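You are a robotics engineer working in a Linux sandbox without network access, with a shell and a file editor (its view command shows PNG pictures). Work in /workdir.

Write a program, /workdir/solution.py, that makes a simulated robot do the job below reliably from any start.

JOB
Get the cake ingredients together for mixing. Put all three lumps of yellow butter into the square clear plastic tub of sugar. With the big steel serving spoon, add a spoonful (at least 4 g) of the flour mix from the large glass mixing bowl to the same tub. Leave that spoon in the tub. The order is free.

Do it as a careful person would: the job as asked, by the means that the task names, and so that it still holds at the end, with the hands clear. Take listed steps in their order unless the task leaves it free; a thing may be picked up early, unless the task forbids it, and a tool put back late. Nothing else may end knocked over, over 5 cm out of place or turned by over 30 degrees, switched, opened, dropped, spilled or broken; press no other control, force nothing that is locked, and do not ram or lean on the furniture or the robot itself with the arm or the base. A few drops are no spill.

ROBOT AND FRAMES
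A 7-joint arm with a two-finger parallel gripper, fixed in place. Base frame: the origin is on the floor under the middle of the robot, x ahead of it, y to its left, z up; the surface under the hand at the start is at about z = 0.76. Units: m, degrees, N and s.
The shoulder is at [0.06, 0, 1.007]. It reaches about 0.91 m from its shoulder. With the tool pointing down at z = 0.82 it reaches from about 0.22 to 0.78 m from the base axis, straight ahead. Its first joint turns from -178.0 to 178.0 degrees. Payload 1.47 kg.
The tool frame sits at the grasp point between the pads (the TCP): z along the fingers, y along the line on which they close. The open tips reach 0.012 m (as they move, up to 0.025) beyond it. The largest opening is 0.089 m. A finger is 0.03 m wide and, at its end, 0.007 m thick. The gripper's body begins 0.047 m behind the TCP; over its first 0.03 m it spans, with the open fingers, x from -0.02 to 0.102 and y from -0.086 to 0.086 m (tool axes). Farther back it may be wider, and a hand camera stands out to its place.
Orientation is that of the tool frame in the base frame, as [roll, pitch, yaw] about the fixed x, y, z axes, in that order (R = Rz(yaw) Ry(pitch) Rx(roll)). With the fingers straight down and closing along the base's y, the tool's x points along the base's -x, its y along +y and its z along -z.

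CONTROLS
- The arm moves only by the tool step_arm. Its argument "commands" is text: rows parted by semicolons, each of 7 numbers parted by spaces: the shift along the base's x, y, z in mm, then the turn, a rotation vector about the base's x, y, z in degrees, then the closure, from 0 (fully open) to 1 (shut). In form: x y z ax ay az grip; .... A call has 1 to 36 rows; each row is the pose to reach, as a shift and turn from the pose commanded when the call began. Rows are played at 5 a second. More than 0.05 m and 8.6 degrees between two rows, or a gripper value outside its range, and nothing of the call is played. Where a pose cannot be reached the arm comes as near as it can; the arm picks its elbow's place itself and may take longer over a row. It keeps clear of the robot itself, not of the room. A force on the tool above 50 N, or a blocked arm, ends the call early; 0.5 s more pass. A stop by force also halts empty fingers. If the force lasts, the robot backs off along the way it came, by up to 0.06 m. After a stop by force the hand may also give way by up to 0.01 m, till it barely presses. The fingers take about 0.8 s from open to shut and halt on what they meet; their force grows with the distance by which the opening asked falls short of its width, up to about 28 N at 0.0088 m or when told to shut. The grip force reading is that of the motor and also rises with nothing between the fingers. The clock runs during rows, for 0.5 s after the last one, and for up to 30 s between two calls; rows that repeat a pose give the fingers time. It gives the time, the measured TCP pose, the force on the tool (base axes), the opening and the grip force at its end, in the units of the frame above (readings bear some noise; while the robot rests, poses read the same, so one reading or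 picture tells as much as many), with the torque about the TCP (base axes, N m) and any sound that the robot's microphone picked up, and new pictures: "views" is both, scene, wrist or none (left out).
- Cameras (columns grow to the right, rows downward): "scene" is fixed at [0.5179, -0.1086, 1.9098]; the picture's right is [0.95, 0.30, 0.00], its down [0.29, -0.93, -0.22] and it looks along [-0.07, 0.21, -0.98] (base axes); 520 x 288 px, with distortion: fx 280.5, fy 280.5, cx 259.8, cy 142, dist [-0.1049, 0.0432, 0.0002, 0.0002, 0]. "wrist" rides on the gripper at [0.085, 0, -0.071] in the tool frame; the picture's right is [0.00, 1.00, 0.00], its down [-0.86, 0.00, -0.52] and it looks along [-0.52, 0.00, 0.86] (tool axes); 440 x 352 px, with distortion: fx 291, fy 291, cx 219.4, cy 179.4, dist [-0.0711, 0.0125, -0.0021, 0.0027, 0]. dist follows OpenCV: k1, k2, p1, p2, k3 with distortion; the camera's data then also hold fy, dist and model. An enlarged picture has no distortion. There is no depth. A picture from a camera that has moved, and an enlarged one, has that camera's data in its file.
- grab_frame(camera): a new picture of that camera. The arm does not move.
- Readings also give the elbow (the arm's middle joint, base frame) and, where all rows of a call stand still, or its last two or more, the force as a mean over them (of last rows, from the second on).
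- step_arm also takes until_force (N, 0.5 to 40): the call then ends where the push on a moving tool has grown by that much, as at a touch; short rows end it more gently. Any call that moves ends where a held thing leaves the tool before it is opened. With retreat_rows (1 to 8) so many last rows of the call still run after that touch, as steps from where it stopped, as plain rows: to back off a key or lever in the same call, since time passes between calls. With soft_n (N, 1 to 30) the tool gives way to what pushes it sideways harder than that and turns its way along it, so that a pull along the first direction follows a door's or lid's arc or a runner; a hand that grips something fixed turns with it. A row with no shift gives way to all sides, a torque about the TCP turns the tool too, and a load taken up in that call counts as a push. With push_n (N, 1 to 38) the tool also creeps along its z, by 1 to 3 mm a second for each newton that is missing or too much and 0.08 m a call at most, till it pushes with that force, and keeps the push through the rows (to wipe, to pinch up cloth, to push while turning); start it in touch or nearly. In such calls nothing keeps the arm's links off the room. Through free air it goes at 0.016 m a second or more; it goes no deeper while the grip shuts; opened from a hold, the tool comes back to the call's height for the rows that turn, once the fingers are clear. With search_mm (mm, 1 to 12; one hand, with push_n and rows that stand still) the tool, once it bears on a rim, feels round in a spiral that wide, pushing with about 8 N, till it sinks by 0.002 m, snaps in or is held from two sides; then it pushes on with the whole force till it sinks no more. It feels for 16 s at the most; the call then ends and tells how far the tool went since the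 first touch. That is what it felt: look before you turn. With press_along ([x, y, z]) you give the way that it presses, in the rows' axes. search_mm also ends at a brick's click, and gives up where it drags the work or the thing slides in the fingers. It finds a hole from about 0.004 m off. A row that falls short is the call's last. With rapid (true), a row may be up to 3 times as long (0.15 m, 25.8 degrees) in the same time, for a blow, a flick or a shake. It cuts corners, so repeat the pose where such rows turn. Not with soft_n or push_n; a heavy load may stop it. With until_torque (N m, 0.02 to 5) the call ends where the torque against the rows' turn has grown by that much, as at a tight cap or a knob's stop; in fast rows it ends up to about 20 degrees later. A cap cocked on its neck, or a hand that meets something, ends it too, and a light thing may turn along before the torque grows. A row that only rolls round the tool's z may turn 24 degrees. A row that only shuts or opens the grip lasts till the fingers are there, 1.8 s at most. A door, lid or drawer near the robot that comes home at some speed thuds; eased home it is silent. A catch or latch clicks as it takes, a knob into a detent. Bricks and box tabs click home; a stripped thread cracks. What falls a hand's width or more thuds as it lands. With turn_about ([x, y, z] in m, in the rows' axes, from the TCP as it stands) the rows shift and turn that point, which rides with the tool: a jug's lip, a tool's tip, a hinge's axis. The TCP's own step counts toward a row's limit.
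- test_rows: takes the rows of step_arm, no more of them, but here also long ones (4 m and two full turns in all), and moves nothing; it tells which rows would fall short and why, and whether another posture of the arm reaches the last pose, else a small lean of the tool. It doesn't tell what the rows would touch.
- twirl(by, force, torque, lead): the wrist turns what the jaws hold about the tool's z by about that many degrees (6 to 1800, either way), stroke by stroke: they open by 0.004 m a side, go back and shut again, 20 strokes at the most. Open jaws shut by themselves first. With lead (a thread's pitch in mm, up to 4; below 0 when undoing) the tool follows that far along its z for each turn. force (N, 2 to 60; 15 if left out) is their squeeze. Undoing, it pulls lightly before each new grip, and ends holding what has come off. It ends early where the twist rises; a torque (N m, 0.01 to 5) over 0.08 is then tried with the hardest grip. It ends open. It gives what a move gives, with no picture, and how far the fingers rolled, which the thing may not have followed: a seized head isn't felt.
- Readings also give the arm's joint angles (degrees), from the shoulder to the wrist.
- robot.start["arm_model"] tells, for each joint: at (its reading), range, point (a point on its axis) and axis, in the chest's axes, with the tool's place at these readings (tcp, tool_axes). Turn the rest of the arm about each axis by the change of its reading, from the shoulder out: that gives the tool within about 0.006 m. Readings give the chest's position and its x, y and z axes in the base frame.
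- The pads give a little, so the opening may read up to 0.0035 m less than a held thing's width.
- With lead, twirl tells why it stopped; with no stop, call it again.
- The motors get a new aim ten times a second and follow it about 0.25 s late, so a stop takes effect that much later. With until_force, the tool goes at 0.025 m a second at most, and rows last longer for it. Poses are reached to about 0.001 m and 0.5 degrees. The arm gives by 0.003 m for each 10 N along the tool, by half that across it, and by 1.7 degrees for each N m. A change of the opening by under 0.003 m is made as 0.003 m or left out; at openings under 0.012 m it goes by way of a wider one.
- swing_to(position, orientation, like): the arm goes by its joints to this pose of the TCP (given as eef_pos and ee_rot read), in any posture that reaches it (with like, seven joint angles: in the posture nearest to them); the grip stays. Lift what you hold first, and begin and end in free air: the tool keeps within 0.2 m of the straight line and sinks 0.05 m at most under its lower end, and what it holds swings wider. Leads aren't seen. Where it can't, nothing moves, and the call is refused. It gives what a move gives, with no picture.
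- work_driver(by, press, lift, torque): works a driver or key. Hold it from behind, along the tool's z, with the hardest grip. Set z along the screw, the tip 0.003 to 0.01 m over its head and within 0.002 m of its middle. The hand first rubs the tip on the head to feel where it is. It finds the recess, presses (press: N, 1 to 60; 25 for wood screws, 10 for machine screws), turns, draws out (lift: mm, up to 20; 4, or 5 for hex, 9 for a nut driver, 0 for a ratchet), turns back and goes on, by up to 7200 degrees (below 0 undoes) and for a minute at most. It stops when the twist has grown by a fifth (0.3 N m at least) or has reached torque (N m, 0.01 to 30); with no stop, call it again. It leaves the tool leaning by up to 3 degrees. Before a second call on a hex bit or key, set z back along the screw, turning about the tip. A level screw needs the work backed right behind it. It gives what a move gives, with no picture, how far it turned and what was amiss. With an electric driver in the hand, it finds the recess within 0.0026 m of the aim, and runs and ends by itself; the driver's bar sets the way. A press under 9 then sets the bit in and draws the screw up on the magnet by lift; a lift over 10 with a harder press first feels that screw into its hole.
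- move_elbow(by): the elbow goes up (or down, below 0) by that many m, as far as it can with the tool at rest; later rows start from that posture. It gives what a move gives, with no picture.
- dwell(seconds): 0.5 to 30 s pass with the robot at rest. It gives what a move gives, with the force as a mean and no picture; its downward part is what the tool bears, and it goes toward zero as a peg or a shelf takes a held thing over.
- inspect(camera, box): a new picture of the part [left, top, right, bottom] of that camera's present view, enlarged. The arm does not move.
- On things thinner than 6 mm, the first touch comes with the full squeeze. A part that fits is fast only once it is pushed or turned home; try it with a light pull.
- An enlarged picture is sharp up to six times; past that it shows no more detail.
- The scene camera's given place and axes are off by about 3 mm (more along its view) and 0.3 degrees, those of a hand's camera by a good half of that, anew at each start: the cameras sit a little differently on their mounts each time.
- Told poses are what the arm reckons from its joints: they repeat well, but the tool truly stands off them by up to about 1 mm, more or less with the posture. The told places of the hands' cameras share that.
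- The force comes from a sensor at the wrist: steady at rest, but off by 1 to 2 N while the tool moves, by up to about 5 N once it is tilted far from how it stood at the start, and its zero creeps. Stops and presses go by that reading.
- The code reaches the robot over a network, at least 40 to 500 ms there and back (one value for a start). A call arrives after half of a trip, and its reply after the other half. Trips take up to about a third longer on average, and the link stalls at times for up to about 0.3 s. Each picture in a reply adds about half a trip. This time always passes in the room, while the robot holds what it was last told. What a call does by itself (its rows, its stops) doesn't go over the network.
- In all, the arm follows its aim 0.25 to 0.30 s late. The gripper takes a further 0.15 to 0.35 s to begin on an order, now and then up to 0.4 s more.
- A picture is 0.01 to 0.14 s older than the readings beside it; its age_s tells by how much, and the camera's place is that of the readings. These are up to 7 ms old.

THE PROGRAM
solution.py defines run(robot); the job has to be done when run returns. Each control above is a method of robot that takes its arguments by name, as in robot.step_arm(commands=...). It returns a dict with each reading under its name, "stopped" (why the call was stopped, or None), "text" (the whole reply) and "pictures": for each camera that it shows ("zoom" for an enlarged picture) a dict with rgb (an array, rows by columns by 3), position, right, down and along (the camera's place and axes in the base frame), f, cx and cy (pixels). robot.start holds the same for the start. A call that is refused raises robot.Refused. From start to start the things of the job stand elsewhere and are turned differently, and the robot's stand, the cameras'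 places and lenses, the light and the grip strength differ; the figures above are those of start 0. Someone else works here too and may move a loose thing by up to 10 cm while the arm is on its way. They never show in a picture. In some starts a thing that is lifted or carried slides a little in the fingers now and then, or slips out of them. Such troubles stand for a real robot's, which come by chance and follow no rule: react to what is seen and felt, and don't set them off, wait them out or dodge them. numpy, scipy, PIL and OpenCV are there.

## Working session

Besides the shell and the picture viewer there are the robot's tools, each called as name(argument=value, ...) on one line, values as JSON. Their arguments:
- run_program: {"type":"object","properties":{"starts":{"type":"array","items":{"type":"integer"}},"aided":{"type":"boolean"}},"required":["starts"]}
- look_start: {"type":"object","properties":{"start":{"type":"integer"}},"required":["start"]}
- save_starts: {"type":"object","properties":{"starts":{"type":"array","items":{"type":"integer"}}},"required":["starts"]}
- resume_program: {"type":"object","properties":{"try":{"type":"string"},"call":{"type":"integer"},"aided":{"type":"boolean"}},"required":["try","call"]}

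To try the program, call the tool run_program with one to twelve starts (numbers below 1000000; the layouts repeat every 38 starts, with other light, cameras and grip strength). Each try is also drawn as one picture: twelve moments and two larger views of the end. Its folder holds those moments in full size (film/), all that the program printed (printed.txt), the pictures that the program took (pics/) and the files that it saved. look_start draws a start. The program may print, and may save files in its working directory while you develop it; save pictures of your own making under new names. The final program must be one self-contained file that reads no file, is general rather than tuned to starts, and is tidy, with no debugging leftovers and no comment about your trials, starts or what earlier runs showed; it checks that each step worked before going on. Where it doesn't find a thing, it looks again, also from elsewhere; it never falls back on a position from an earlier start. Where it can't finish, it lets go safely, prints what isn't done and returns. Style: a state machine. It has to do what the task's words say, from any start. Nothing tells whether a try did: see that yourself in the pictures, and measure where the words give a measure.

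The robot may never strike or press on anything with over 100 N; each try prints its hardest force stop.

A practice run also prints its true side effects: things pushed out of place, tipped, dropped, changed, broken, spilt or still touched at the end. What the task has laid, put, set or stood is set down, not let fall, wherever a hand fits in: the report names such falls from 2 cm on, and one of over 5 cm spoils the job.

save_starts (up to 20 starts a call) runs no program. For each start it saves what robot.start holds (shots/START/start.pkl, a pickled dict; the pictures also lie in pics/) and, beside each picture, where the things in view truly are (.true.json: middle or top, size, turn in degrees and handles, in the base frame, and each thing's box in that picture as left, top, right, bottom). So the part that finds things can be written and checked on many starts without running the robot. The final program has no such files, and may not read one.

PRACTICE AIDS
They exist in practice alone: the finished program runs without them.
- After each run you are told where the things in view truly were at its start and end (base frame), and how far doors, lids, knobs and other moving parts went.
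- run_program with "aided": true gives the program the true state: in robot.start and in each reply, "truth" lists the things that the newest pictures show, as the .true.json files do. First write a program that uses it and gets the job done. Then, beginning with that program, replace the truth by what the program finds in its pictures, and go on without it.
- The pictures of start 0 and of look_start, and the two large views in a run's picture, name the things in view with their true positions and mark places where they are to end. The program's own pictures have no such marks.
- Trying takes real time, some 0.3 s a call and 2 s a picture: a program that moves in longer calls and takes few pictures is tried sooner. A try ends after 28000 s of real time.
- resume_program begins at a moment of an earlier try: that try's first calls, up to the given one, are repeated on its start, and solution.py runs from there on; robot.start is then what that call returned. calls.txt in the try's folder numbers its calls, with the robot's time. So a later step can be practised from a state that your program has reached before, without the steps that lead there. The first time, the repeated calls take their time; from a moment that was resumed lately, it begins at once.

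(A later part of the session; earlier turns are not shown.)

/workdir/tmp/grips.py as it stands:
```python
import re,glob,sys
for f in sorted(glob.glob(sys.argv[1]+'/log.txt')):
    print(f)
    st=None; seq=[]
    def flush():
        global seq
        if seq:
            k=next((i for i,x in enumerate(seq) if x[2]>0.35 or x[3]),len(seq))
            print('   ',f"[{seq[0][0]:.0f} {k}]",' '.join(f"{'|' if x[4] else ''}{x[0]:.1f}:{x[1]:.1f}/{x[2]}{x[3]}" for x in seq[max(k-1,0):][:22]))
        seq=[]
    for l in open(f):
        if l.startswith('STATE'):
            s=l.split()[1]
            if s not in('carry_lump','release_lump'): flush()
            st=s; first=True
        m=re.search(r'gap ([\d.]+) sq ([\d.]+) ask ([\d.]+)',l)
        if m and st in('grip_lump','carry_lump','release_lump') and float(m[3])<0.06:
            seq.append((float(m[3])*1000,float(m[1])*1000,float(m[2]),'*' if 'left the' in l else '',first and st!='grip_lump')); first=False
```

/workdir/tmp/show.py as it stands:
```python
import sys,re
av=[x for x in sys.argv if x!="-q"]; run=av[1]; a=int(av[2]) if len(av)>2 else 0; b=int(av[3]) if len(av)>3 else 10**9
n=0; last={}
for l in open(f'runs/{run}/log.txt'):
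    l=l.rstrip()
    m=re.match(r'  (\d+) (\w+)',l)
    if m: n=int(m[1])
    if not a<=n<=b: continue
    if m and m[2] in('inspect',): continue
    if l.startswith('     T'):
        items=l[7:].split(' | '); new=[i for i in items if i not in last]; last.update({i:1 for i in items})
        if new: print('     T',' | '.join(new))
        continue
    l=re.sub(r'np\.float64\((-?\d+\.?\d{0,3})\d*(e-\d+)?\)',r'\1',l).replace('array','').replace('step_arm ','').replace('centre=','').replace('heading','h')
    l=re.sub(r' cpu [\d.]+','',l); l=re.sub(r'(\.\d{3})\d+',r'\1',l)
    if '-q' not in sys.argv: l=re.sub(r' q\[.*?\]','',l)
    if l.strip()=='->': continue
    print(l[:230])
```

```bash
cd /workdir; python tmp/grips.py 'runs/024*' | cut -c1-260; grep -l "left the tool" runs/*/log.txt
```

```text
runs/024_start100/log.txt
    [48 19] 39.4:39.7/0.0 38.9:38.9/1.0 34.9:37.3/5.2 34.9:37.3/5.8 |34.9:37.3/5.1 |34.9:37.3/5.1 34.9:37.3/4.8 48.3:48.9/0.1 48.3:48.9/0.1
    [59 14] 34.7:34.8/0.0 34.2:34.3/1.1 30.2:32.7/8.2 30.3:32.7/8.5 |30.3:32.7/8.7 |30.3:32.7/8.0 30.3:32.7/8.9 43.7:43.5/0.0 43.7:43.5/0.0
    [42 13] 36.2:36.5/0.0 35.7:35.9/0.7 31.5:34.0/6.6 31.5:34.0/7.7 |31.5:34.0/7.4 |31.5:34.0/6.7 31.5:34.0/7.7 45.0:45.6/0.0 45.0:45.6/0.1
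runs/024_start101/log.txt
    [43 9] 39.1:39.6/0.1 38.6:38.3/0.5 34.4:34.7/1.4 30.6:33.7/5.9 30.5:33.7/6.0 |30.5:33.7/5.5 |30.5:33.7/6.2 30.5:33.7/5.7 44.7:44.5/0.1 44.7:44.5/0.1
    [60 9] 37.6:37.6/0.0 37.1:37.3/1.0 33.1:35.6/5.2 33.1:35.6/5.2 |33.1:35.6/4.7 |33.1:35.6/4.7 33.1:35.6/4.9 46.6:47.2/0.0 46.6:47.2/0.0
    [59 12] 35.1:35.6/0.0 34.6:34.7/1.0 30.6:33.7/6.0 30.6:33.7/6.4 |30.6:33.7/6.5
    [31 0] |30.6:33.7/5.8 |30.6:33.7/6.2 30.6:33.7/6.2 44.7:44.5/0.0 44.7:44.5/0.0
runs/024_start102/log.txt
    [41 12] 35.9:36.5/0.1 35.4:35.5/0.7 31.2:34.0/7.7 31.3:34.0/7.5 |31.3:34.0/8.2 |31.3:34.0/7.8 31.3:34.0/8.2 45.0:45.6/0.1 45.0:45.6/0.1
    [46 24] 35.0:34.8/0.3 34.5:34.4/0.8 30.4:33.3/6.3 30.4:33.3/5.6 |30.4:32.5/4.9 |30.4:32.5/5.3 30.4:32.5/5.1 43.5:43.1/0.0 43.5:43.1/0.0
    [45 11] 39.7:40.1/0.0 39.2:40.1/0.6 34.9:38.0/6.8 34.9:38.0/6.8 |34.9:36.9/4.1 |34.9:36.9/4.0 34.9:36.9/4.0 47.9:48.5/0.0 47.9:48.5/0.0
runs/024_start103/log.txt
    [41 12] 35.5:35.6/0.1 35.0:35.2/1.3 31.2:33.7/6.8 31.2:33.7/6.7 |31.2:33.7/7.4 |31.2:33.7/7.0 31.2:33.7/7.5 44.7:45.1/0.2 44.7:45.1/0.0
    [43 11] 38.0:37.6/0.3 37.5:38.1/0.5 33.2:35.6/9.0 33.2:35.6/7.6 |33.2:35.6/8.4 |33.2:35.6/8.2 33.2:35.6/8.0 46.6:46.9/0.1 46.6:46.9/0.1
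    [44 16] 36.0:36.3/0.0 35.5:35.6/0.5 31.2:33.7/9.2 31.2:33.7/9.5 |31.2:33.7/9.1 |31.2:33.7/9.1 31.2:33.7/8.3 44.7:44.9/0.0 44.7:44.9/0.0
runs/024_start104/log.txt
    [59 18] 50.4:50.9/0.2 49.9:49.9/0.9 45.9:48.0/4.8 45.9:48.0/4.7 |45.9:48.0/4.6 |45.9:48.0/4.8 45.9:48.0/4.5 59.0:58.9/0.1 59.0:58.9/0.1
    [58 6] 37.5:38.1/0.1 37.0:37.6/0.4 36.5:37.1/1.9 33.0:36.0/6.6 33.0:36.0/6.6 |33.0:36.0/6.7 |33.0:36.0/6.8 33.0:35.5/5.4 46.5:46.7/0.0 46.5:46.7/0.1
    [45 11] 39.9:40.3/0.1 39.4:40.0/0.8 35.3:38.1/7.9 35.3:38.1/7.6 |35.3:34.7/0.0*
    [45 8] 41.7:41.9/0.2 41.2:41.3/0.4 40.7:41.3/0.1 40.2:40.8/0.9 36.2:39.2/7.5 36.1:39.2/7.7 |36.1:35.5/0.0*
    [44 7] 41.5:41.9/0.0 41.0:41.3/0.7 36.9:39.2/6.1 36.9:39.2/6.5 |36.9:36.5/0.1*
    [45 6] 42.2:42.4/0.1 41.7:41.6/0.6 37.4:40.0/4.3 34.3:38.7/10.3 34.3:38.7/10.5 |34.3:38.1/7.8 |34.3:38.1/7.7 34.3:36.8/5.8 47.8:48.3/0.1 47.8:48.3/0.0
runs/024_start105/log.txt
    [43 16] 35.9:36.4/0.1 35.4:35.6/1.0 31.4:34.0/7.9 31.3:34.0/7.5 |31.3:34.0/7.2 |31.3:34.0/7.5 31.3:34.0/7.1 45.0:45.2/0.1 45.0:45.2/0.1
    [60 13] 35.7:36.0/0.0 35.2:35.2/0.6 31.0:33.6/7.2 31.0:33.6/7.2 |31.0:33.6/7.1 |31.0:33.6/7.0 31.0:33.6/7.7 44.6:44.8/0.0 44.6:44.8/0.0
    [42 13] 36.0:36.0/0.0 35.5:35.6/0.8 31.4:34.0/7.5 31.3:34.0/7.7 |31.3:34.0/7.6 |31.3:34.0/7.4 31.3:34.0/8.2 45.0:45.2/0.1 45.0:45.2/0.0
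runs/024_start106/log.txt
    [46 14] 39.4:39.6/0.1 38.9:39.2/0.9 34.8:37.2/7.0 34.8:37.2/7.2 |34.8:36.7/6.3 |34.8:36.7/6.7 34.8:36.7/6.8 47.7:47.3/0.0 47.7:47.5/0.1
    [59 15] 33.8:34.1/0.3 33.3:33.7/1.0 29.3:31.9/8.4 29.3:31.9/8.1 |29.3:31.9/7.9 |29.3:31.9/8.0 29.3:31.9/7.4 42.9:43.1/0.0 42.9:43.1/0.0
    [42 12] 36.6:37.2/0.0 36.1:36.1/0.5 31.8:33.7/5.2 31.8:32.3/2.2*
    [29 0] |28.6:31.7/7.2 28.6:24.4/0.1*
    [51 15] 43.8:44.0/0.0 43.3:43.1/0.9 39.3:41.1/5.8 39.2:41.1/6.3 |39.2:41.1/5.8 |39.2:41.1/5.2 39.2:41.1/5.3 52.1:51.7/0.0 52.1:51.7/0.1
runs/024_start107/log.txt
    [58 13] 51.7:52.0/0.3 51.2:51.6/1.4 47.5:49.6/7.0 47.5:49.6/7.2 |47.5:46.4/0.1*
    [60 13] 35.8:36.0/0.1 35.4:35.2/1.1 31.4:33.6/8.0 31.4:33.6/8.4 |31.4:33.2/6.9 |31.4:33.2/7.4 31.4:31.6/8.3*
    [31 0] |31.4:31.6/8.7 |31.4:31.6/7.9 31.4:31.6/7.9 42.6:42.4/0.1 42.6:42.4/0.0
    [58 1] 58.5:58.4/0.1 58.0:58.0/0.4 57.5:58.0/0.7 53.3:55.6/6.2 53.4:55.6/6.5 |53.4:52.8/0.1*
    [60 23] 48.9:49.2/0.1 48.4:48.4/0.5 44.2:43.6/0.9 40.1:39.6/3.1 36.9:36.4/2.5* 33.7:34.0/3.6 30.5:32.0/4.9 30.5:30.0/0.0*
    [60 14] 53.4:53.2/0.1 52.9:53.2/0.7 48.7:48.0/1.5 45.0:45.6/3.6 41.8:43.2/4.8 41.8:41.2/0.2*
    [60 13] 53.9:54.0/0.2 53.4:53.2/0.9 49.3:48.8/1.8 45.8:46.4/3.6 42.6:44.8/6.0 42.5:42.0/0.3*
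    [60 4] 58.1:58.0/0.1 57.6:57.6/1.4 53.9:56.0/4.8 53.9:56.0/4.7 |53.9:54.0/0.1*
    [58 15] 50.5:50.8/0.3 50.0:50.4/1.4 46.3:48.4/6.8 46.3:48.4/7.1 |46.3:47.6/5.3 |46.3:47.6/4.6 46.3:45.2/0.1*
    [42 12] 36.4:36.8/0.3 35.9:36.4/1.4 32.2:34.8/8.3 32.1:34.8/8.2 |32.1:34.4/6.2 |32.1:34.4/7.0 32.1:34.4/6.7 45.4:45.6/0.0 45.4:45.6/0.0
runs/024_start96/log.txt
    [41 6] 38.9:39.1/0.1 38.4:38.8/1.8 34.9:37.1/7.5 34.9:37.1/7.8 |34.9:37.1/7.9 |34.9:37.1/8.1 34.9:37.1/7.4 48.1:49.0/0.0 48.1:49.0/0.0
    [47 24] 35.7:36.0/0.0 35.2:35.4/0.4 34.7:35.4/0.0 34.2:34.3/1.5 30.5:33.3/8.3 30.5:32.6/8.0 |30.5:32.6/7.7 |30.5:32.6/7.2 30.5:32.6/7.7 43.6:43.2/0.1 43.6:43.2/0.0
    [49 17] 40.9:41.1/0.1 40.4:40.5/0.4 39.9:40.5/1.5 36.2:38.8/6.0 36.2:38.8/5.5 |36.2:38.8/6.2 |36.2:38.8/5.7 36.2:38.8/5.7 49.8:50.0/0.1 49.8:50.0/0.0
runs/024_start97/log.txt
    [45 10] 40.2:40.4/0.1 39.7:39.6/0.4 39.2:39.1/1.0 35.2:37.2/6.7 35.2:37.2/6.6 |35.2:37.2/6.8 |35.2:37.2/7.0 35.2:37.2/6.5 48.2:48.8/0.0 48.2:48.8/0.0
    [43 16] 35.9:36.0/0.2 35.4:35.5/1.9 31.9:34.0/6.6 31.9:34.0/6.0 |31.9:34.0/5.6 |31.9:34.0/6.3 31.9:34.0/5.9 45.0:45.6/0.1 45.0:45.6/0.0
    [59 13] 34.6:34.8/0.1 34.1:34.3/0.6 29.9:32.4/9.1 29.8:32.4/8.5 |29.8:32.4/8.8 |29.8:32.4/8.4 29.8:32.4/8.8 43.4:43.7/0.1 43.4:43.7/0.1
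runs/024_start98/log.txt
    [59 13] 35.1:35.2/0.1 34.6:34.8/0.9 30.6:33.3/5.3 30.5:33.3/5.6 |30.5:33.3/5.5 |30.5:33.3/5.7 30.5:33.3/4.6 44.3:44.7/0.0 44.3:44.7/0.1
    [50 22] 39.0:39.3/0.0 38.5:38.7/0.9 34.5:37.2/7.6 34.5:37.2/8.1 |34.5:37.2/8.1 |34.5:37.2/8.0 34.5:37.2/8.1 48.2:48.8/0.0 48.2:48.8/0.0
    [48 13] 41.5:42.0/0.1 41.0:41.3/0.4 40.5:40.8/1.5 36.7:39.5/5.9 36.8:38.5/3.2 |33.5:37.2/9.8 33.6:36.7/8.7 |33.6:36.7/8.7 33.6:36.7/8.7 47.7:48.0/0.1 47.7:48.0/0.2
runs/024_start99/log.txt
    [44 7] 40.7:41.2/0.1 40.2:40.4/0.5 35.9:38.0/6.7 35.9:38.0/7.0 |35.9:38.4/7.5 |35.9:38.4/7.5 35.9:38.4/7.9 49.4:49.6/0.1 49.4:49.6/0.1
    [44 9] 40.0:40.4/0.0 39.5:40.0/0.7 35.3:37.6/6.9 35.3:37.6/7.1 |35.3:37.6/6.5 |35.3:37.6/7.3 35.3:37.6/6.9 48.6:49.2/0.0 48.6:49.2/0.1
    [59 12] 35.6:35.6/0.1 35.1:34.8/0.8 31.0:32.8/7.5 31.0:32.8/7.5 |31.0:32.4/6.2 |31.0:32.4/6.5 31.0:32.4/3.8 43.4:43.2/0.1 43.4:43.2/0.0
runs/006_start3/log.txt
runs/012_start5/log.txt
runs/012_start6/log.txt
runs/012_start8/log.txt
runs/018_start10/log.txt
runs/018_start3/log.txt
runs/018_start5/log.txt
runs/018_start6/log.txt
runs/018_start9/log.txt
runs/024_start104/log.txt
runs/024_start106/log.txt
runs/024_start107/log.txt
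```

```bash
cd /workdir; for s in 104 106; do echo == $s; python tmp/show.py 024_start$s | grep -v 'sq 0.[0-3] ask' | grep -v 'swing_to\|grab_frame\|dwell' | cut -c1-200 | awk '/size_up_spoon/{exit} {print}'; done
```

```text
== 104
STATE survey
     T piece [0.45, 0.432, 0.784] y-29.0 t0 | tub [0.603, 0.242, 0.831] y-165.0 t0 | piece [0.545, 0.559, 0.789] y76.0 t0 | piece [0.628, 0.484, 0.782] y-174.0 t0 | spoon [0.702, -0.01, 0.833] y-173.0
   -> (Tub(([0.602, 0.243, 0.902]), yaw=14.995), ([ 0.651, -0.013,  0.866]), ([0.545, 0.555, 0.784]), 0)
STATE size_up_lump
   -> (Lump(([0.545, 0.561, 0.789]), yaw=-9.938, half=(0.026, 0.021, 0.029)), (Pose(p=([0.544, 0.555, 0.802]), h=80.061, lean=25.0), 0.053))
STATE grip_lump
  31 t59.9 p[0.543, 0.555, 0.802] rot[-179.9, -25.0, 79.9] F[0.0, -0.3, 0.2] gap 0.049 sq 0.9 ask 0.049
  32 t61.0 p[0.543, 0.555, 0.802] rot[-179.9, -25.0, 79.9] F[0.0, 0.0, 0.8] gap 0.048 sq 4.8 ask 0.045
  33 t62.7 p[0.544, 0.555, 0.810] rot[-179.9, -25.0, 79.9] F[-0.1, 0.0, -0.4] gap 0.048 sq 4.7 ask 0.045
STATE carry_lump
  34 t67.8 p[0.605, 0.249, 0.990] rot[-179.8, -10.0, 60.0] F[0.0, -0.2, -0.6] gap 0.048 sq 4.6 ask 0.045
     T piece [0.607, 0.249, 0.976] y56.0 t15
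   -> Tub(([0.603, 0.243, 0.902]), yaw=14.900)
STATE release_lump
  36 t71.0 p[0.606, 0.248, 0.952] rot[-179.8, -10.0, 60.1] F[0.0, -0.3, -0.5] gap 0.048 sq 4.8 ask 0.045
  37 t75.2 p[0.606, 0.248, 0.870] rot[-179.8, -10.0, 60.1] F[-0.1, -0.2, -0.7] gap 0.048 sq 4.5 ask 0.045
     T piece [0.61, 0.251, 0.805] y60.0 t17
STATE survey
   -> (Tub(([0.602, 0.243, 0.902]), yaw=15.126), ([ 0.651, -0.013,  0.866]), ([0.63 , 0.485, 0.784]), 75)
STATE size_up_lump
   -> (Lump(([0.63 , 0.486, 0.784]), yaw=115.959, half=(0.016, 0.021, 0.023)), (Pose(p=([0.627, 0.485, 0.797]), h=385.959, lean=15.0), 0.033))
STATE grip_lump
     T piece [0.61, 0.251, 0.805] y59.0 t17
  56 t113.0 p[0.626, 0.484, 0.796] rot[180.0, -15.4, 25.8] F[0.2, 0.0, 0.3] gap 0.037 sq 0.4 ask 0.037
  57 t114.6 p[0.625, 0.484, 0.796] rot[180.0, -15.4, 25.8] F[-0.1, -0.1, 0.3] gap 0.037 sq 1.9 ask 0.036
  58 t115.7 p[0.625, 0.484, 0.796] rot[180.0, -15.4, 25.8] F[0.1, -0.2, 0.2] gap 0.036 sq 6.6 ask 0.033
  59 t117.4 p[0.626, 0.484, 0.804] rot[180.0, -15.4, 25.8] F[0.0, -0.1, -0.2] gap 0.036 sq 6.6 ask 0.033
STATE carry_lump
  60 t122.5 p[0.594, 0.246, 0.989] rot[179.9, 10.0, -30.1] F[0.1, -0.3, -0.7] gap 0.036 sq 6.7 ask 0.033
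     T piece [0.61, 0.252, 0.804] y59.0 t17 | piece [0.591, 0.248, 0.975] y129.0 t25
   -> Tub(([0.602, 0.242, 0.902]), yaw=14.911)
STATE release_lump
  62 t126.1 p[0.595, 0.246, 0.951] rot[-179.8, 9.8, -30.0] F[0.0, -0.1, -0.8] gap 0.036 sq 6.8 ask 0.033
  63 t130.4 p[0.595, 0.246, 0.866] rot[-179.8, 9.8, -30.0] F[0.1, -0.2, -0.5] gap 0.035 sq 5.4 ask 0.033
     T tub [0.602, 0.242, 0.831] y-165.0 t0 | piece [0.617, 0.258, 0.802] y50.0 t31 | piece [0.576, 0.235, 0.8] y111.0 t64
STATE survey
     T piece [0.617, 0.258, 0.801] y50.0 t31 | piece [0.576, 0.235, 0.8] y112.0 t64
   -> (Tub(([0.602, 0.243, 0.902]), yaw=14.985), ([ 0.651, -0.013,  0.866]), ([0.45 , 0.43 , 0.784]), 148)
STATE size_up_lump
   -> (Lump(([0.452, 0.434, 0.782]), yaw=56.391, half=(0.019, 0.019, 0.021)), (Pose(p=([0.45 , 0.431, 0.795]), h=56.391, lean=15.0), 0.039))
STATE grip_lump
     T piece [0.617, 0.258, 0.801] y49.0 t31
  89 t179.6 p[0.449, 0.431, 0.795] rot[179.8, -15.1, 56.3] F[0.1, -0.2, 0.2] gap 0.04 sq 0.8 ask 0.039
  90 t180.9 p[0.449, 0.431, 0.795] rot[179.9, -15.1, 56.3] F[-0.2, -0.1, 0.6] gap 0.038 sq 7.9 ask 0.035
  91 t182.6 p[0.448, 0.431, 0.803] rot[179.8, -15.1, 56.3] F[-0.1, 0.0, -0.5] gap 0.038 sq 7.6 ask 0.035
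STATE carry_lump
!! carry_lump: the held thing slipped out of the fingers
STATE recover
STATE survey
     T piece [0.406, 0.39, 0.775] y-52.0 t103 | piece [0.617, 0.258, 0.8] y48.0 t30 | piece [0.576, 0.234, 0.797] y112.0 t64
   -> (Tub(([0.602, 0.243, 0.902]), yaw=14.949), ([ 0.651, -0.013,  0.866]), ([0.415, 0.395, 0.784]), 146)
STATE size_up_lump
   -> (Lump(([0.412, 0.394, 0.788]), yaw=51.817, half=(0.025, 0.020, 0.028)), (Pose(p=([0.412, 0.394, 0.802]), h=51.817, lean=0.0), 0.040))
STATE grip_lump
  115 t231.2 p[0.412, 0.393, 0.802] rot[180.0, -0.1, 51.7] F[0.0, -0.2, -0.5] gap 0.041 sq 0.4 ask 0.041
  117 t234.4 p[0.412, 0.393, 0.802] rot[180.0, -0.1, 51.7] F[0.1, -0.3, -0.4] gap 0.040 sq 0.9 ask 0.040
  118 t235.8 p[0.412, 0.393, 0.802] rot[180.0, -0.1, 51.7] F[0.0, -0.1, -0.1] gap 0.039 sq 7.5 ask 0.036
  119 t237.5 p[0.412, 0.394, 0.810] rot[180.0, -0.1, 51.7] F[0.0, -0.3, -1.0] gap 0.039 sq 7.7 ask 0.036
STATE carry_lump
!! carry_lump: the held thing slipped out of the fingers
STATE recover
STATE survey
     T piece [0.413, 0.399, 0.775] y-52.0 t103 | piece [0.618, 0.259, 0.799] y48.0 t32 | piece [0.576, 0.234, 0.796] y112.0 t64
   -> (Tub(([0.601, 0.243, 0.902]), yaw=15.014), ([ 0.651, -0.013,  0.866]), ([0.425, 0.405, 0.784]), 147)
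STATE size_up_lump
   -> (Lump(([0.419, 0.404, 0.788]), yaw=52.315, half=(0.026, 0.019, 0.028)), (Pose(p=([0.419, 0.404, 0.802]), h=52.315, lean=0.0), 0.039))
STATE grip_lump
     T piece [0.576, 0.234, 0.796] y111.0 t64
  142 t283.7 p[0.419, 0.403, 0.802] rot[-179.9, 0.0, 52.1] F[0.1, 0.1, -0.2] gap 0.041 sq 0.7 ask 0.041
  143 t284.8 p[0.419, 0.403, 0.802] rot[-179.9, 0.0, 52.1] F[-0.1, 0.0, 0.1] gap 0.039 sq 6.1 ask 0.036
  144 t286.5 p[0.419, 0.404, 0.809] rot[-179.9, 0.0, 52.1] F[0.0, -0.1, -1.1] gap 0.039 sq 6.5 ask 0.036
STATE carry_lump
!! carry_lump: the held thing slipped out of the fingers
STATE recover
STATE survey
     T piece [0.425, 0.411, 0.775] y-51.0 t103 | piece [0.619, 0.26, 0.799] y48.0 t34 | piece [0.576, 0.234, 0.795] y111.0 t64
   -> (Tub(([0.601, 0.243, 0.902]), yaw=14.991), ([ 0.651, -0.013,  0.866]), ([0.435, 0.415, 0.784]), 150)
STATE size_up_lump
   -> (Lump(([0.432, 0.415, 0.788]), yaw=144.867, half=(0.019, 0.025, 0.027)), (Pose(p=([0.43 , 0.412, 0.801]), h=414.867, lean=15.0), 0.039))
STATE grip_lump
  165 t328.4 p[0.429, 0.412, 0.801] rot[-180.0, -15.2, 54.6] F[-0.1, -0.2, 0.1] gap 0.041 sq 0.6 ask 0.041
  166 t329.8 p[0.429, 0.412, 0.801] rot[-180.0, -15.2, 54.6] F[-0.1, -0.2, 0.3] gap 0.04 sq 4.3 ask 0.037
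  167 t331.1 p[0.429, 0.412, 0.801] rot[-180.0, -15.2, 54.6] F[-0.2, -0.3, 0.2] gap 0.038 sq 10.3 ask 0.034
  168 t332.8 p[0.429, 0.411, 0.809] rot[-180.0, -15.2, 54.6] F[-0.2, 0.0, -0.8] gap 0.038 sq 10.5 ask 0.034
STATE carry_lump
  169 t338.1 p[0.608, 0.239, 0.99] rot[179.7, -10.2, -29.9] F[0.0, 0.1, -0.7] gap 0.038 sq 7.8 ask 0.034
     T piece [0.605, 0.244, 0.962] y-133.0 t97 | piece [0.62, 0.26, 0.798] y48.0 t37 | piece [0.576, 0.234, 0.795] y111.0 t65
   -> Tub(([0.602, 0.242, 0.902]), yaw=15.247)
STATE release_lump
  171 t341.3 p[0.607, 0.238, 0.952] rot[-179.8, -10.0, -30.0] F[0.1, -0.1, -0.7] gap 0.038 sq 7.7 ask 0.034
  172 t345.5 p[0.607, 0.238, 0.869] rot[-179.8, -10.0, -29.9] F[0.0, -0.2, -0.3] gap 0.036 sq 5.8 ask 0.034
     T piece [0.62, 0.225, 0.805] y-173.0 t59 | piece [0.621, 0.262, 0.797] y52.0 t41 | piece [0.576, 0.234, 0.794] y111.0 t64
STATE survey
   -> (Tub(([0.602, 0.243, 0.902]), yaw=15.021), ([ 0.651, -0.013,  0.866]), None, 215)
== 106
STATE survey
     T piece [0.541, 0.214, 0.784] y78.0 t0 | tub [0.49, 0.051, 0.831] y60.0 t0 | piece [0.656, 0.136, 0.789] y166.0 t0 | piece [0.569, 0.456, 0.782] y163.0 t0 | spoon [0.752, -0.11, 0.833] y-173.0 t3
   -> (Tub(([0.49 , 0.055, 0.902]), yaw=-29.533), ([ 0.703, -0.11 ,  0.866]), ([0.54 , 0.215, 0.784]), 0)
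STATE size_up_lump
   -> (Lump(([0.545, 0.215, 0.782]), yaw=79.146, half=(0.020, 0.020, 0.022)), (Pose(p=([0.542, 0.216, 0.796]), h=349.146, lean=15.0), 0.040))
STATE grip_lump
  27 t57.4 p[0.541, 0.216, 0.796] rot[-179.9, -15.2, -10.7] F[0.0, 0.3, 0.1] gap 0.039 sq 0.9 ask 0.038
  28 t58.9 p[0.541, 0.216, 0.796] rot[-179.9, -15.2, -10.7] F[0.1, 0.0, 0.5] gap 0.037 sq 7.0 ask 0.034
  29 t60.8 p[0.541, 0.216, 0.803] rot[-179.9, -15.2, -10.7] F[0.1, 0.1, -0.3] gap 0.037 sq 7.2 ask 0.034
STATE carry_lump
  30 t65.0 p[0.482, 0.052, 0.990] rot[-179.8, 9.9, 15.5] F[0.0, 0.1, -0.5] gap 0.036 sq 6.3 ask 0.034
     T piece [0.477, 0.051, 0.979] y102.0 t25
   -> Tub(([0.491, 0.05 , 0.902]), yaw=-30.175)
STATE release_lump
  32 t68.6 p[0.483, 0.048, 0.952] rot[-179.8, 9.7, 15.0] F[-0.3, 0.2, -0.1] gap 0.036 sq 6.7 ask 0.034
  33 t73.0 p[0.484, 0.048, 0.867] rot[-179.8, 9.8, 15.0] F[0.1, 0.2, -0.5] gap 0.036 sq 6.8 ask 0.034
     T piece [0.491, 0.051, 0.795] y99.0 t75
STATE survey
     T piece [0.491, 0.051, 0.795] y99.0 t76
   -> (Tub(([0.49 , 0.055, 0.902]), yaw=-29.529), ([ 0.703, -0.11 ,  0.866]), ([0.66 , 0.135, 0.784]), 72)
STATE size_up_lump
   -> (Lump(([0.663, 0.135, 0.789]), yaw=78.046, half=(0.026, 0.017, 0.028)), (Pose(p=([0.663, 0.135, 0.803]), h=78.046, lean=0.0), 0.034))
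STATE grip_lump
     T piece [0.491, 0.051, 0.795] y99.0 t77
  61 t130.5 p[0.663, 0.134, 0.802] rot[179.9, -0.2, 77.8] F[0.0, 0.2, 0.3] gap 0.033 sq 1.0 ask 0.033
  62 t132.0 p[0.663, 0.134, 0.802] rot[179.9, -0.2, 77.8] F[0.1, 0.3, 0.4] gap 0.031 sq 8.4 ask 0.029
  63 t133.9 p[0.663, 0.134, 0.810] rot[179.9, -0.2, 77.8] F[0.2, 0.2, -0.6] gap 0.031 sq 8.1 ask 0.029
STATE carry_lump
  64 t139.4 p[0.504, 0.059, 0.989] rot[179.7, -20.2, 15.4] F[0.0, 0.3, -0.5] gap 0.031 sq 7.9 ask 0.029
     T piece [0.491, 0.051, 0.793] y100.0 t82 | piece [0.51, 0.062, 0.977] y109.0 t20
   -> Tub(([0.493, 0.05 , 0.902]), yaw=-31.526)
STATE release_lump
  66 t146.1 p[0.496, 0.036, 0.951] rot[179.9, -20.2, -76.6] F[0.3, 0.3, -0.6] gap 0.031 sq 8.0 ask 0.029
  67 t150.5 p[0.496, 0.035, 0.870] rot[179.9, -20.2, -76.5] F[0.3, 0.3, -0.6] gap 0.031 sq 7.4 ask 0.029
     T piece [0.488, 0.061, 0.793] y102.0 t84 | tub [0.491, 0.05, 0.831] y60.0 t0 | piece [0.505, 0.02, 0.803] y26.0 t70
STATE survey
     T piece [0.488, 0.061, 0.793] y103.0 t85
   -> (Tub(([0.491, 0.054, 0.902]), yaw=-29.413), ([ 0.703, -0.11 ,  0.866]), ([0.57 , 0.455, 0.784]), 147)
STATE size_up_lump
   -> (Lump(([0.574, 0.459, 0.783]), yaw=75.461, half=(0.018, 0.021, 0.022)), (Pose(p=([0.574, 0.459, 0.797]), h=345.461, lean=0.0), 0.037))
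STATE grip_lump
  93 t205.5 p[0.574, 0.459, 0.796] rot[179.9, -0.2, -14.4] F[0.1, 0.0, 0.2] gap 0.036 sq 0.5 ask 0.036
  94 t207.0 p[0.574, 0.459, 0.796] rot[179.9, -0.2, -14.4] F[0.2, 0.0, 0.1] gap 0.033 sq 5.2 ask 0.031
  95 t209.0 p[0.574, 0.459, 0.804] rot[179.9, -0.2, -14.4] F[0.2, 0.3, -0.2] gap 0.032 sq 2.2 ask 0.031 stopped in row 5: the held thing left the tool
!! grip_lump: the held thing slipped out of the fingers
STATE recover
STATE carry_lump
  97 t212.1 p[0.574, 0.459, 0.804] rot[179.9, -0.2, -14.4] F[0.1, 0.5, -0.1] gap 0.031 sq 7.2 ask 0.028
     >> heard: thud
!! carry_lump: the held thing slipped out of the fingers
STATE recover
STATE survey
     T piece [0.505, 0.02, 0.803] y25.0 t70 | piece [0.668, 0.223, 0.777] y13.0 t99
   -> (Tub(([0.491, 0.054, 0.902]), yaw=-29.459), ([ 0.703, -0.11 ,  0.866]), ([0.67 , 0.225, 0.784]), 145)
STATE size_up_lump
   -> (Lump(([0.675, 0.221, 0.785]), yaw=105.087, half=(0.022, 0.021, 0.024)), (Pose(p=([0.669, 0.219, 0.797]), h=375.087, lean=25.0), 0.045))
STATE grip_lump
     T piece [0.505, 0.02, 0.802] y25.0 t70
  127 t277.2 p[0.668, 0.220, 0.797] rot[179.7, -25.3, 15.5] F[0.1, 0.4, 0.2] gap 0.043 sq 0.9 ask 0.043
  128 t279.5 p[0.669, 0.219, 0.797] rot[179.7, -25.3, 15.5] F[0.2, 0.4, 0.3] gap 0.041 sq 5.8 ask 0.039
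  129 t281.4 p[0.669, 0.219, 0.805] rot[179.7, -25.3, 15.5] F[0.0, 0.1, -0.3] gap 0.041 sq 6.3 ask 0.039
STATE carry_lump
  130 t286.3 p[0.483, 0.052, 0.990] rot[-180.0, 10.0, 15.6] F[-0.1, 0.2, -0.4] gap 0.041 sq 5.8 ask 0.039
     T piece [0.488, 0.061, 0.793] y103.0 t86 | piece [0.505, 0.021, 0.801] y24.0 t71 | piece [0.471, 0.051, 0.974] y9.0 t97
   -> Tub(([0.492, 0.049, 0.902]), yaw=-29.750)
STATE release_lump
  132 t290.3 p[0.484, 0.046, 0.951] rot[-180.0, 10.0, 15.6] F[0.1, 0.3, -0.4] gap 0.041 sq 5.2 ask 0.039
  133 t294.8 p[0.485, 0.047, 0.87] rot[-180.0, 10.0, 15.6] F[-0.1, 0.2, -0.5] gap 0.041 sq 5.3 ask 0.039
     T piece [0.487, 0.064, 0.792] y98.0 t83 | piece [0.508, 0.022, 0.8] y18.0 t70 | piece [0.463, 0.039, 0.821] y44.0 t60
STATE survey
     T piece [0.508, 0.023, 0.799] y18.0 t70 | piece [0.464, 0.039, 0.821] y44.0 t60
   -> (Tub(([0.49 , 0.054, 0.902]), yaw=-29.319), ([ 0.703, -0.11 ,  0.866]), None, 213)
```

```bash
cd /workdir; ls runs/024_start107/pics | head -80 | tr '\n' ' '; cat montage.py; cat lib.py | head -60
```

```text
000_scene.json 000_scene.png 000_wrist.json 000_wrist.png 004_scene.json 004_scene.png 005_zoom.json 005_zoom.png 006_zoom.json 006_zoom.png 007_zoom.json 007_zoom.png 011_wrist.json 011_wrist.png 015_wrist.json 015_wrist.png 047_scene.json 047_scene.png 048_zoom.json 048_zoom.png 049_zoom.json 049_zoom.png 053_wrist.json 053_wrist.png 057_wrist.json 057_wrist.png 078_wrist.json 078_wrist.png 084_wrist.json 084_wrist.png 091_wrist.json 091_wrist.png 094_scene.json 094_scene.png 095_zoom.json 095_zoom.png 096_zoom.json 096_zoom.png 100_wrist.json 100_wrist.png 106_scene.json 106_scene.png 107_zoom.json 107_zoom.png 108_zoom.json 108_zoom.png 112_wrist.json 112_wrist.png 118_scene.json 118_scene.png 119_zoom.json 119_zoom.png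 120_zoom.json 120_zoom.png 123_wrist.json 123_wrist.png 129_scene.json 129_scene.png 130_zoom.json 130_zoom.png 131_zoom.json 131_zoom.png 134_wrist.json 134_wrist.png 140_scene.json 140_scene.png 141_zoom.json 141_zoom.png 142_zoom.json 142_zoom.png 145_wrist.json 145_wrist.png 151_scene.json 151_scene.png 152_zoom.json 152_zoom.png 153_zoom.json 153_zoom.png 156_wrist.json 156_wrist.png import cv2, numpy as np, sys
def montage(ims, cols, labels=None):
    h=max(i.shape[0] for i in ims); w=max(i.shape[1] for i in ims)
    rows=(len(ims)+cols-1)//cols
    M=np.zeros((rows*h,cols*w,3),np.uint8)
    for k,i in enumerate(ims):
        i=i.copy()
        if labels: cv2.putText(i,str(labels[k]),(4,16),cv2.FONT_HERSHEY_SIMPLEX,0.55,(0,255,0),1)
        M[(k//cols)*h:(k//cols)*h+i.shape[0],(k%cols)*w:(k%cols)*w+i.shape[1]]=i
    return M
if __name__=='__main__':
    out=sys.argv[1]; cols=int(sys.argv[2]); fs=sys.argv[3:]
    cv2.imwrite(out,montage([cv2.imread(f) for f in fs],cols,[f[-28:] for f in fs]))
import numpy as np, cv2, time, pickle
from scipy.spatial.transform import Rotation as Rot

def rot_of(reading):
    return Rot.from_euler('xyz', reading['ee_rot'], degrees=True).as_matrix()
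def tool(yaw, lean=0.0):
    """fingers down, camera on the side opposite to heading yaw; lean>0 tips the fingers toward the heading"""
    return (Rot.from_euler('z', yaw, degrees=True)*Rot.from_euler('y', -lean, degrees=True)).as_matrix() @ np.diag([-1.,1,-1])
class Arm:
    def __init__(s, robot):
        s.r=robot; s.last=robot.start; s.grip=0.0
    @property
    def p(s): return np.array(s.last['eef_pos'],float)
    @property
    def R(s): return rot_of(s.last)
    def rows(s, poses, step=0.04, turn=7.0):
        out=[]; p0,R0=s.p,s.R; pa,Ra=p0,R0
        for p,R in poses:
            p=np.array(p,float)
            rv=Rot.from_matrix(R@Ra.T).as_rotvec()
            n=max(1,int(np.ceil(max(np.linalg.norm(p-pa)/step,np.degrees(np.linalg.norm(rv))/turn))))
            for k in range(1,n+1):
                out.append((pa+(p-pa)*k/n, Rot.from_rotvec(rv*k/n).as_matrix()@Ra))
            pa,Ra=p,R
        return out
    def text(s, rows):
        p0,R0=s.p,s.R
        return '; '.join(' '.join('%.2f'%v for v in [*((p-p0)*1000),*Rot.from_matrix(R@R0.T).as_rotvec(degrees=True),s.grip]) for p,R in rows)
    def move(s, poses, step=0.04, turn=7.0, views='none', **kw):
        rows=s.rows(poses,step,turn)
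        while rows:
            part,rows=rows[:36],rows[36:]
            s.last=s.r.step_arm(commands=s.text(part),views=views if not rows else 'none',**kw)
            if s.last['stopped']:
                print('STOP',s.last['stopped']); break
        return s.last
    def go(s,p,R,**kw): return s.move([(p,R)],**kw)
    def hand(s,g,views='none',n=1):
        s.grip=g
        s.last=s.r.step_arm(commands='; '.join(['0 0 0 0 0 0 %.3f'%g]*n),views=views); return s.last
def undist_project(pic,P):
    P=np.atleast_2d(P)-pic['position']
    x=P@pic['right']/(P@pic['along']); y=P@pic['down']/(P@pic['along'])
    if 'dist' in pic and pic['dist'] is not None:
        k1,k2,p1,p2,k3=pic['dist']; r2=x*x+y*y; g=1+k1*r2+k2*r2*r2+k3*r2**3
        x,y=x*g+2*p1*x*y+p2*(r2+2*x*x), y*g+p1*(r2+2*y*y)+2*p2*x*y
    return np.stack([pic['f']*x+pic['cx'],pic.get('fy',pic['f'])*y+pic['cy']],-1)
def zoom(robot,pic,P,half):
    c=undist_project(pic,P)[0]; h=half*pic['f']/np.linalg.norm(np.array(P)-pic['position'])
    H,W=pic['rgb'].shape[:2]
    box=[int(max(0,c[0]-h)),int(max(0,c[1]-h)),int(min(W,c[0]+h)),int(min(H,c[1]+h))]
    r=robot.inspect(camera='scene',box=box)
    z=r['pictures']['zoom']; print(box,{k:(v.shape if k=='rgb' else v) for k,v in z.items()})
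    return r
def thing(rep,name): return [t for t in (rep['truth']['things'] if isinstance(rep['truth'],dict) else rep['truth']) if name in t['name']]
def toolo(yaw, lean=0.0):
    """camera on the heading's side"""
    return tool(yaw,lean)@np.diag([-1.,-1,1])
def eul(R): return Rot.from_matrix(R).as_euler('xyz',degrees=True).tolist()
def brief(r,tag=''):
```

```bash
cd /workdir; R=runs/024_start107/pics; ls $R | grep wrist.png | tr '\n' ' '; ls runs/024_start104/pics | grep wrist.png | tr '\n' ' '; W=($(ls $R/*wrist.png)); python montage.py tmp/m.png 4 ${W[1]} ${W[2]} ${W[13]} ${W[14]} ${W[15]} ${W[16]} ${W[21]} ${W[22]} ${W[23]} ${W[24]} ${W[25]} ${W[-2]}
```

```text
000_wrist.png 011_wrist.png 015_wrist.png 053_wrist.png 057_wrist.png 078_wrist.png 084_wrist.png 091_wrist.png 100_wrist.png 112_wrist.png 123_wrist.png 134_wrist.png 145_wrist.png 156_wrist.png 160_wrist.png 185_wrist.png 188_wrist.png 247_wrist.png 250_wrist.png 295_wrist.png 298_wrist.png 341_wrist.png 344_wrist.png 374_wrist.png 377_wrist.png 398_wrist.png 411_wrist.png 414_wrist.png 432_wrist.png 437_wrist.png 444_wrist.png 449_wrist.png 451_wrist.png 453_wrist.png 456_wrist.png 465_wrist.png 000_wrist.png 011_wrist.png 015_wrist.png 045_wrist.png 051_wrist.png 061_wrist.png 065_wrist.png 078_wrist.png 084_wrist.png 094_wrist.png 098_wrist.png 127_wrist.png 131_wrist.png 159_wrist.png 163_wrist.png 186_wrist.png 190_wrist.png 203_wrist.png 208_wrist.png 216_wrist.png 221_wrist.png 224_wrist.png 226_wrist.png 229_wrist.png 238_wrist.png 
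```

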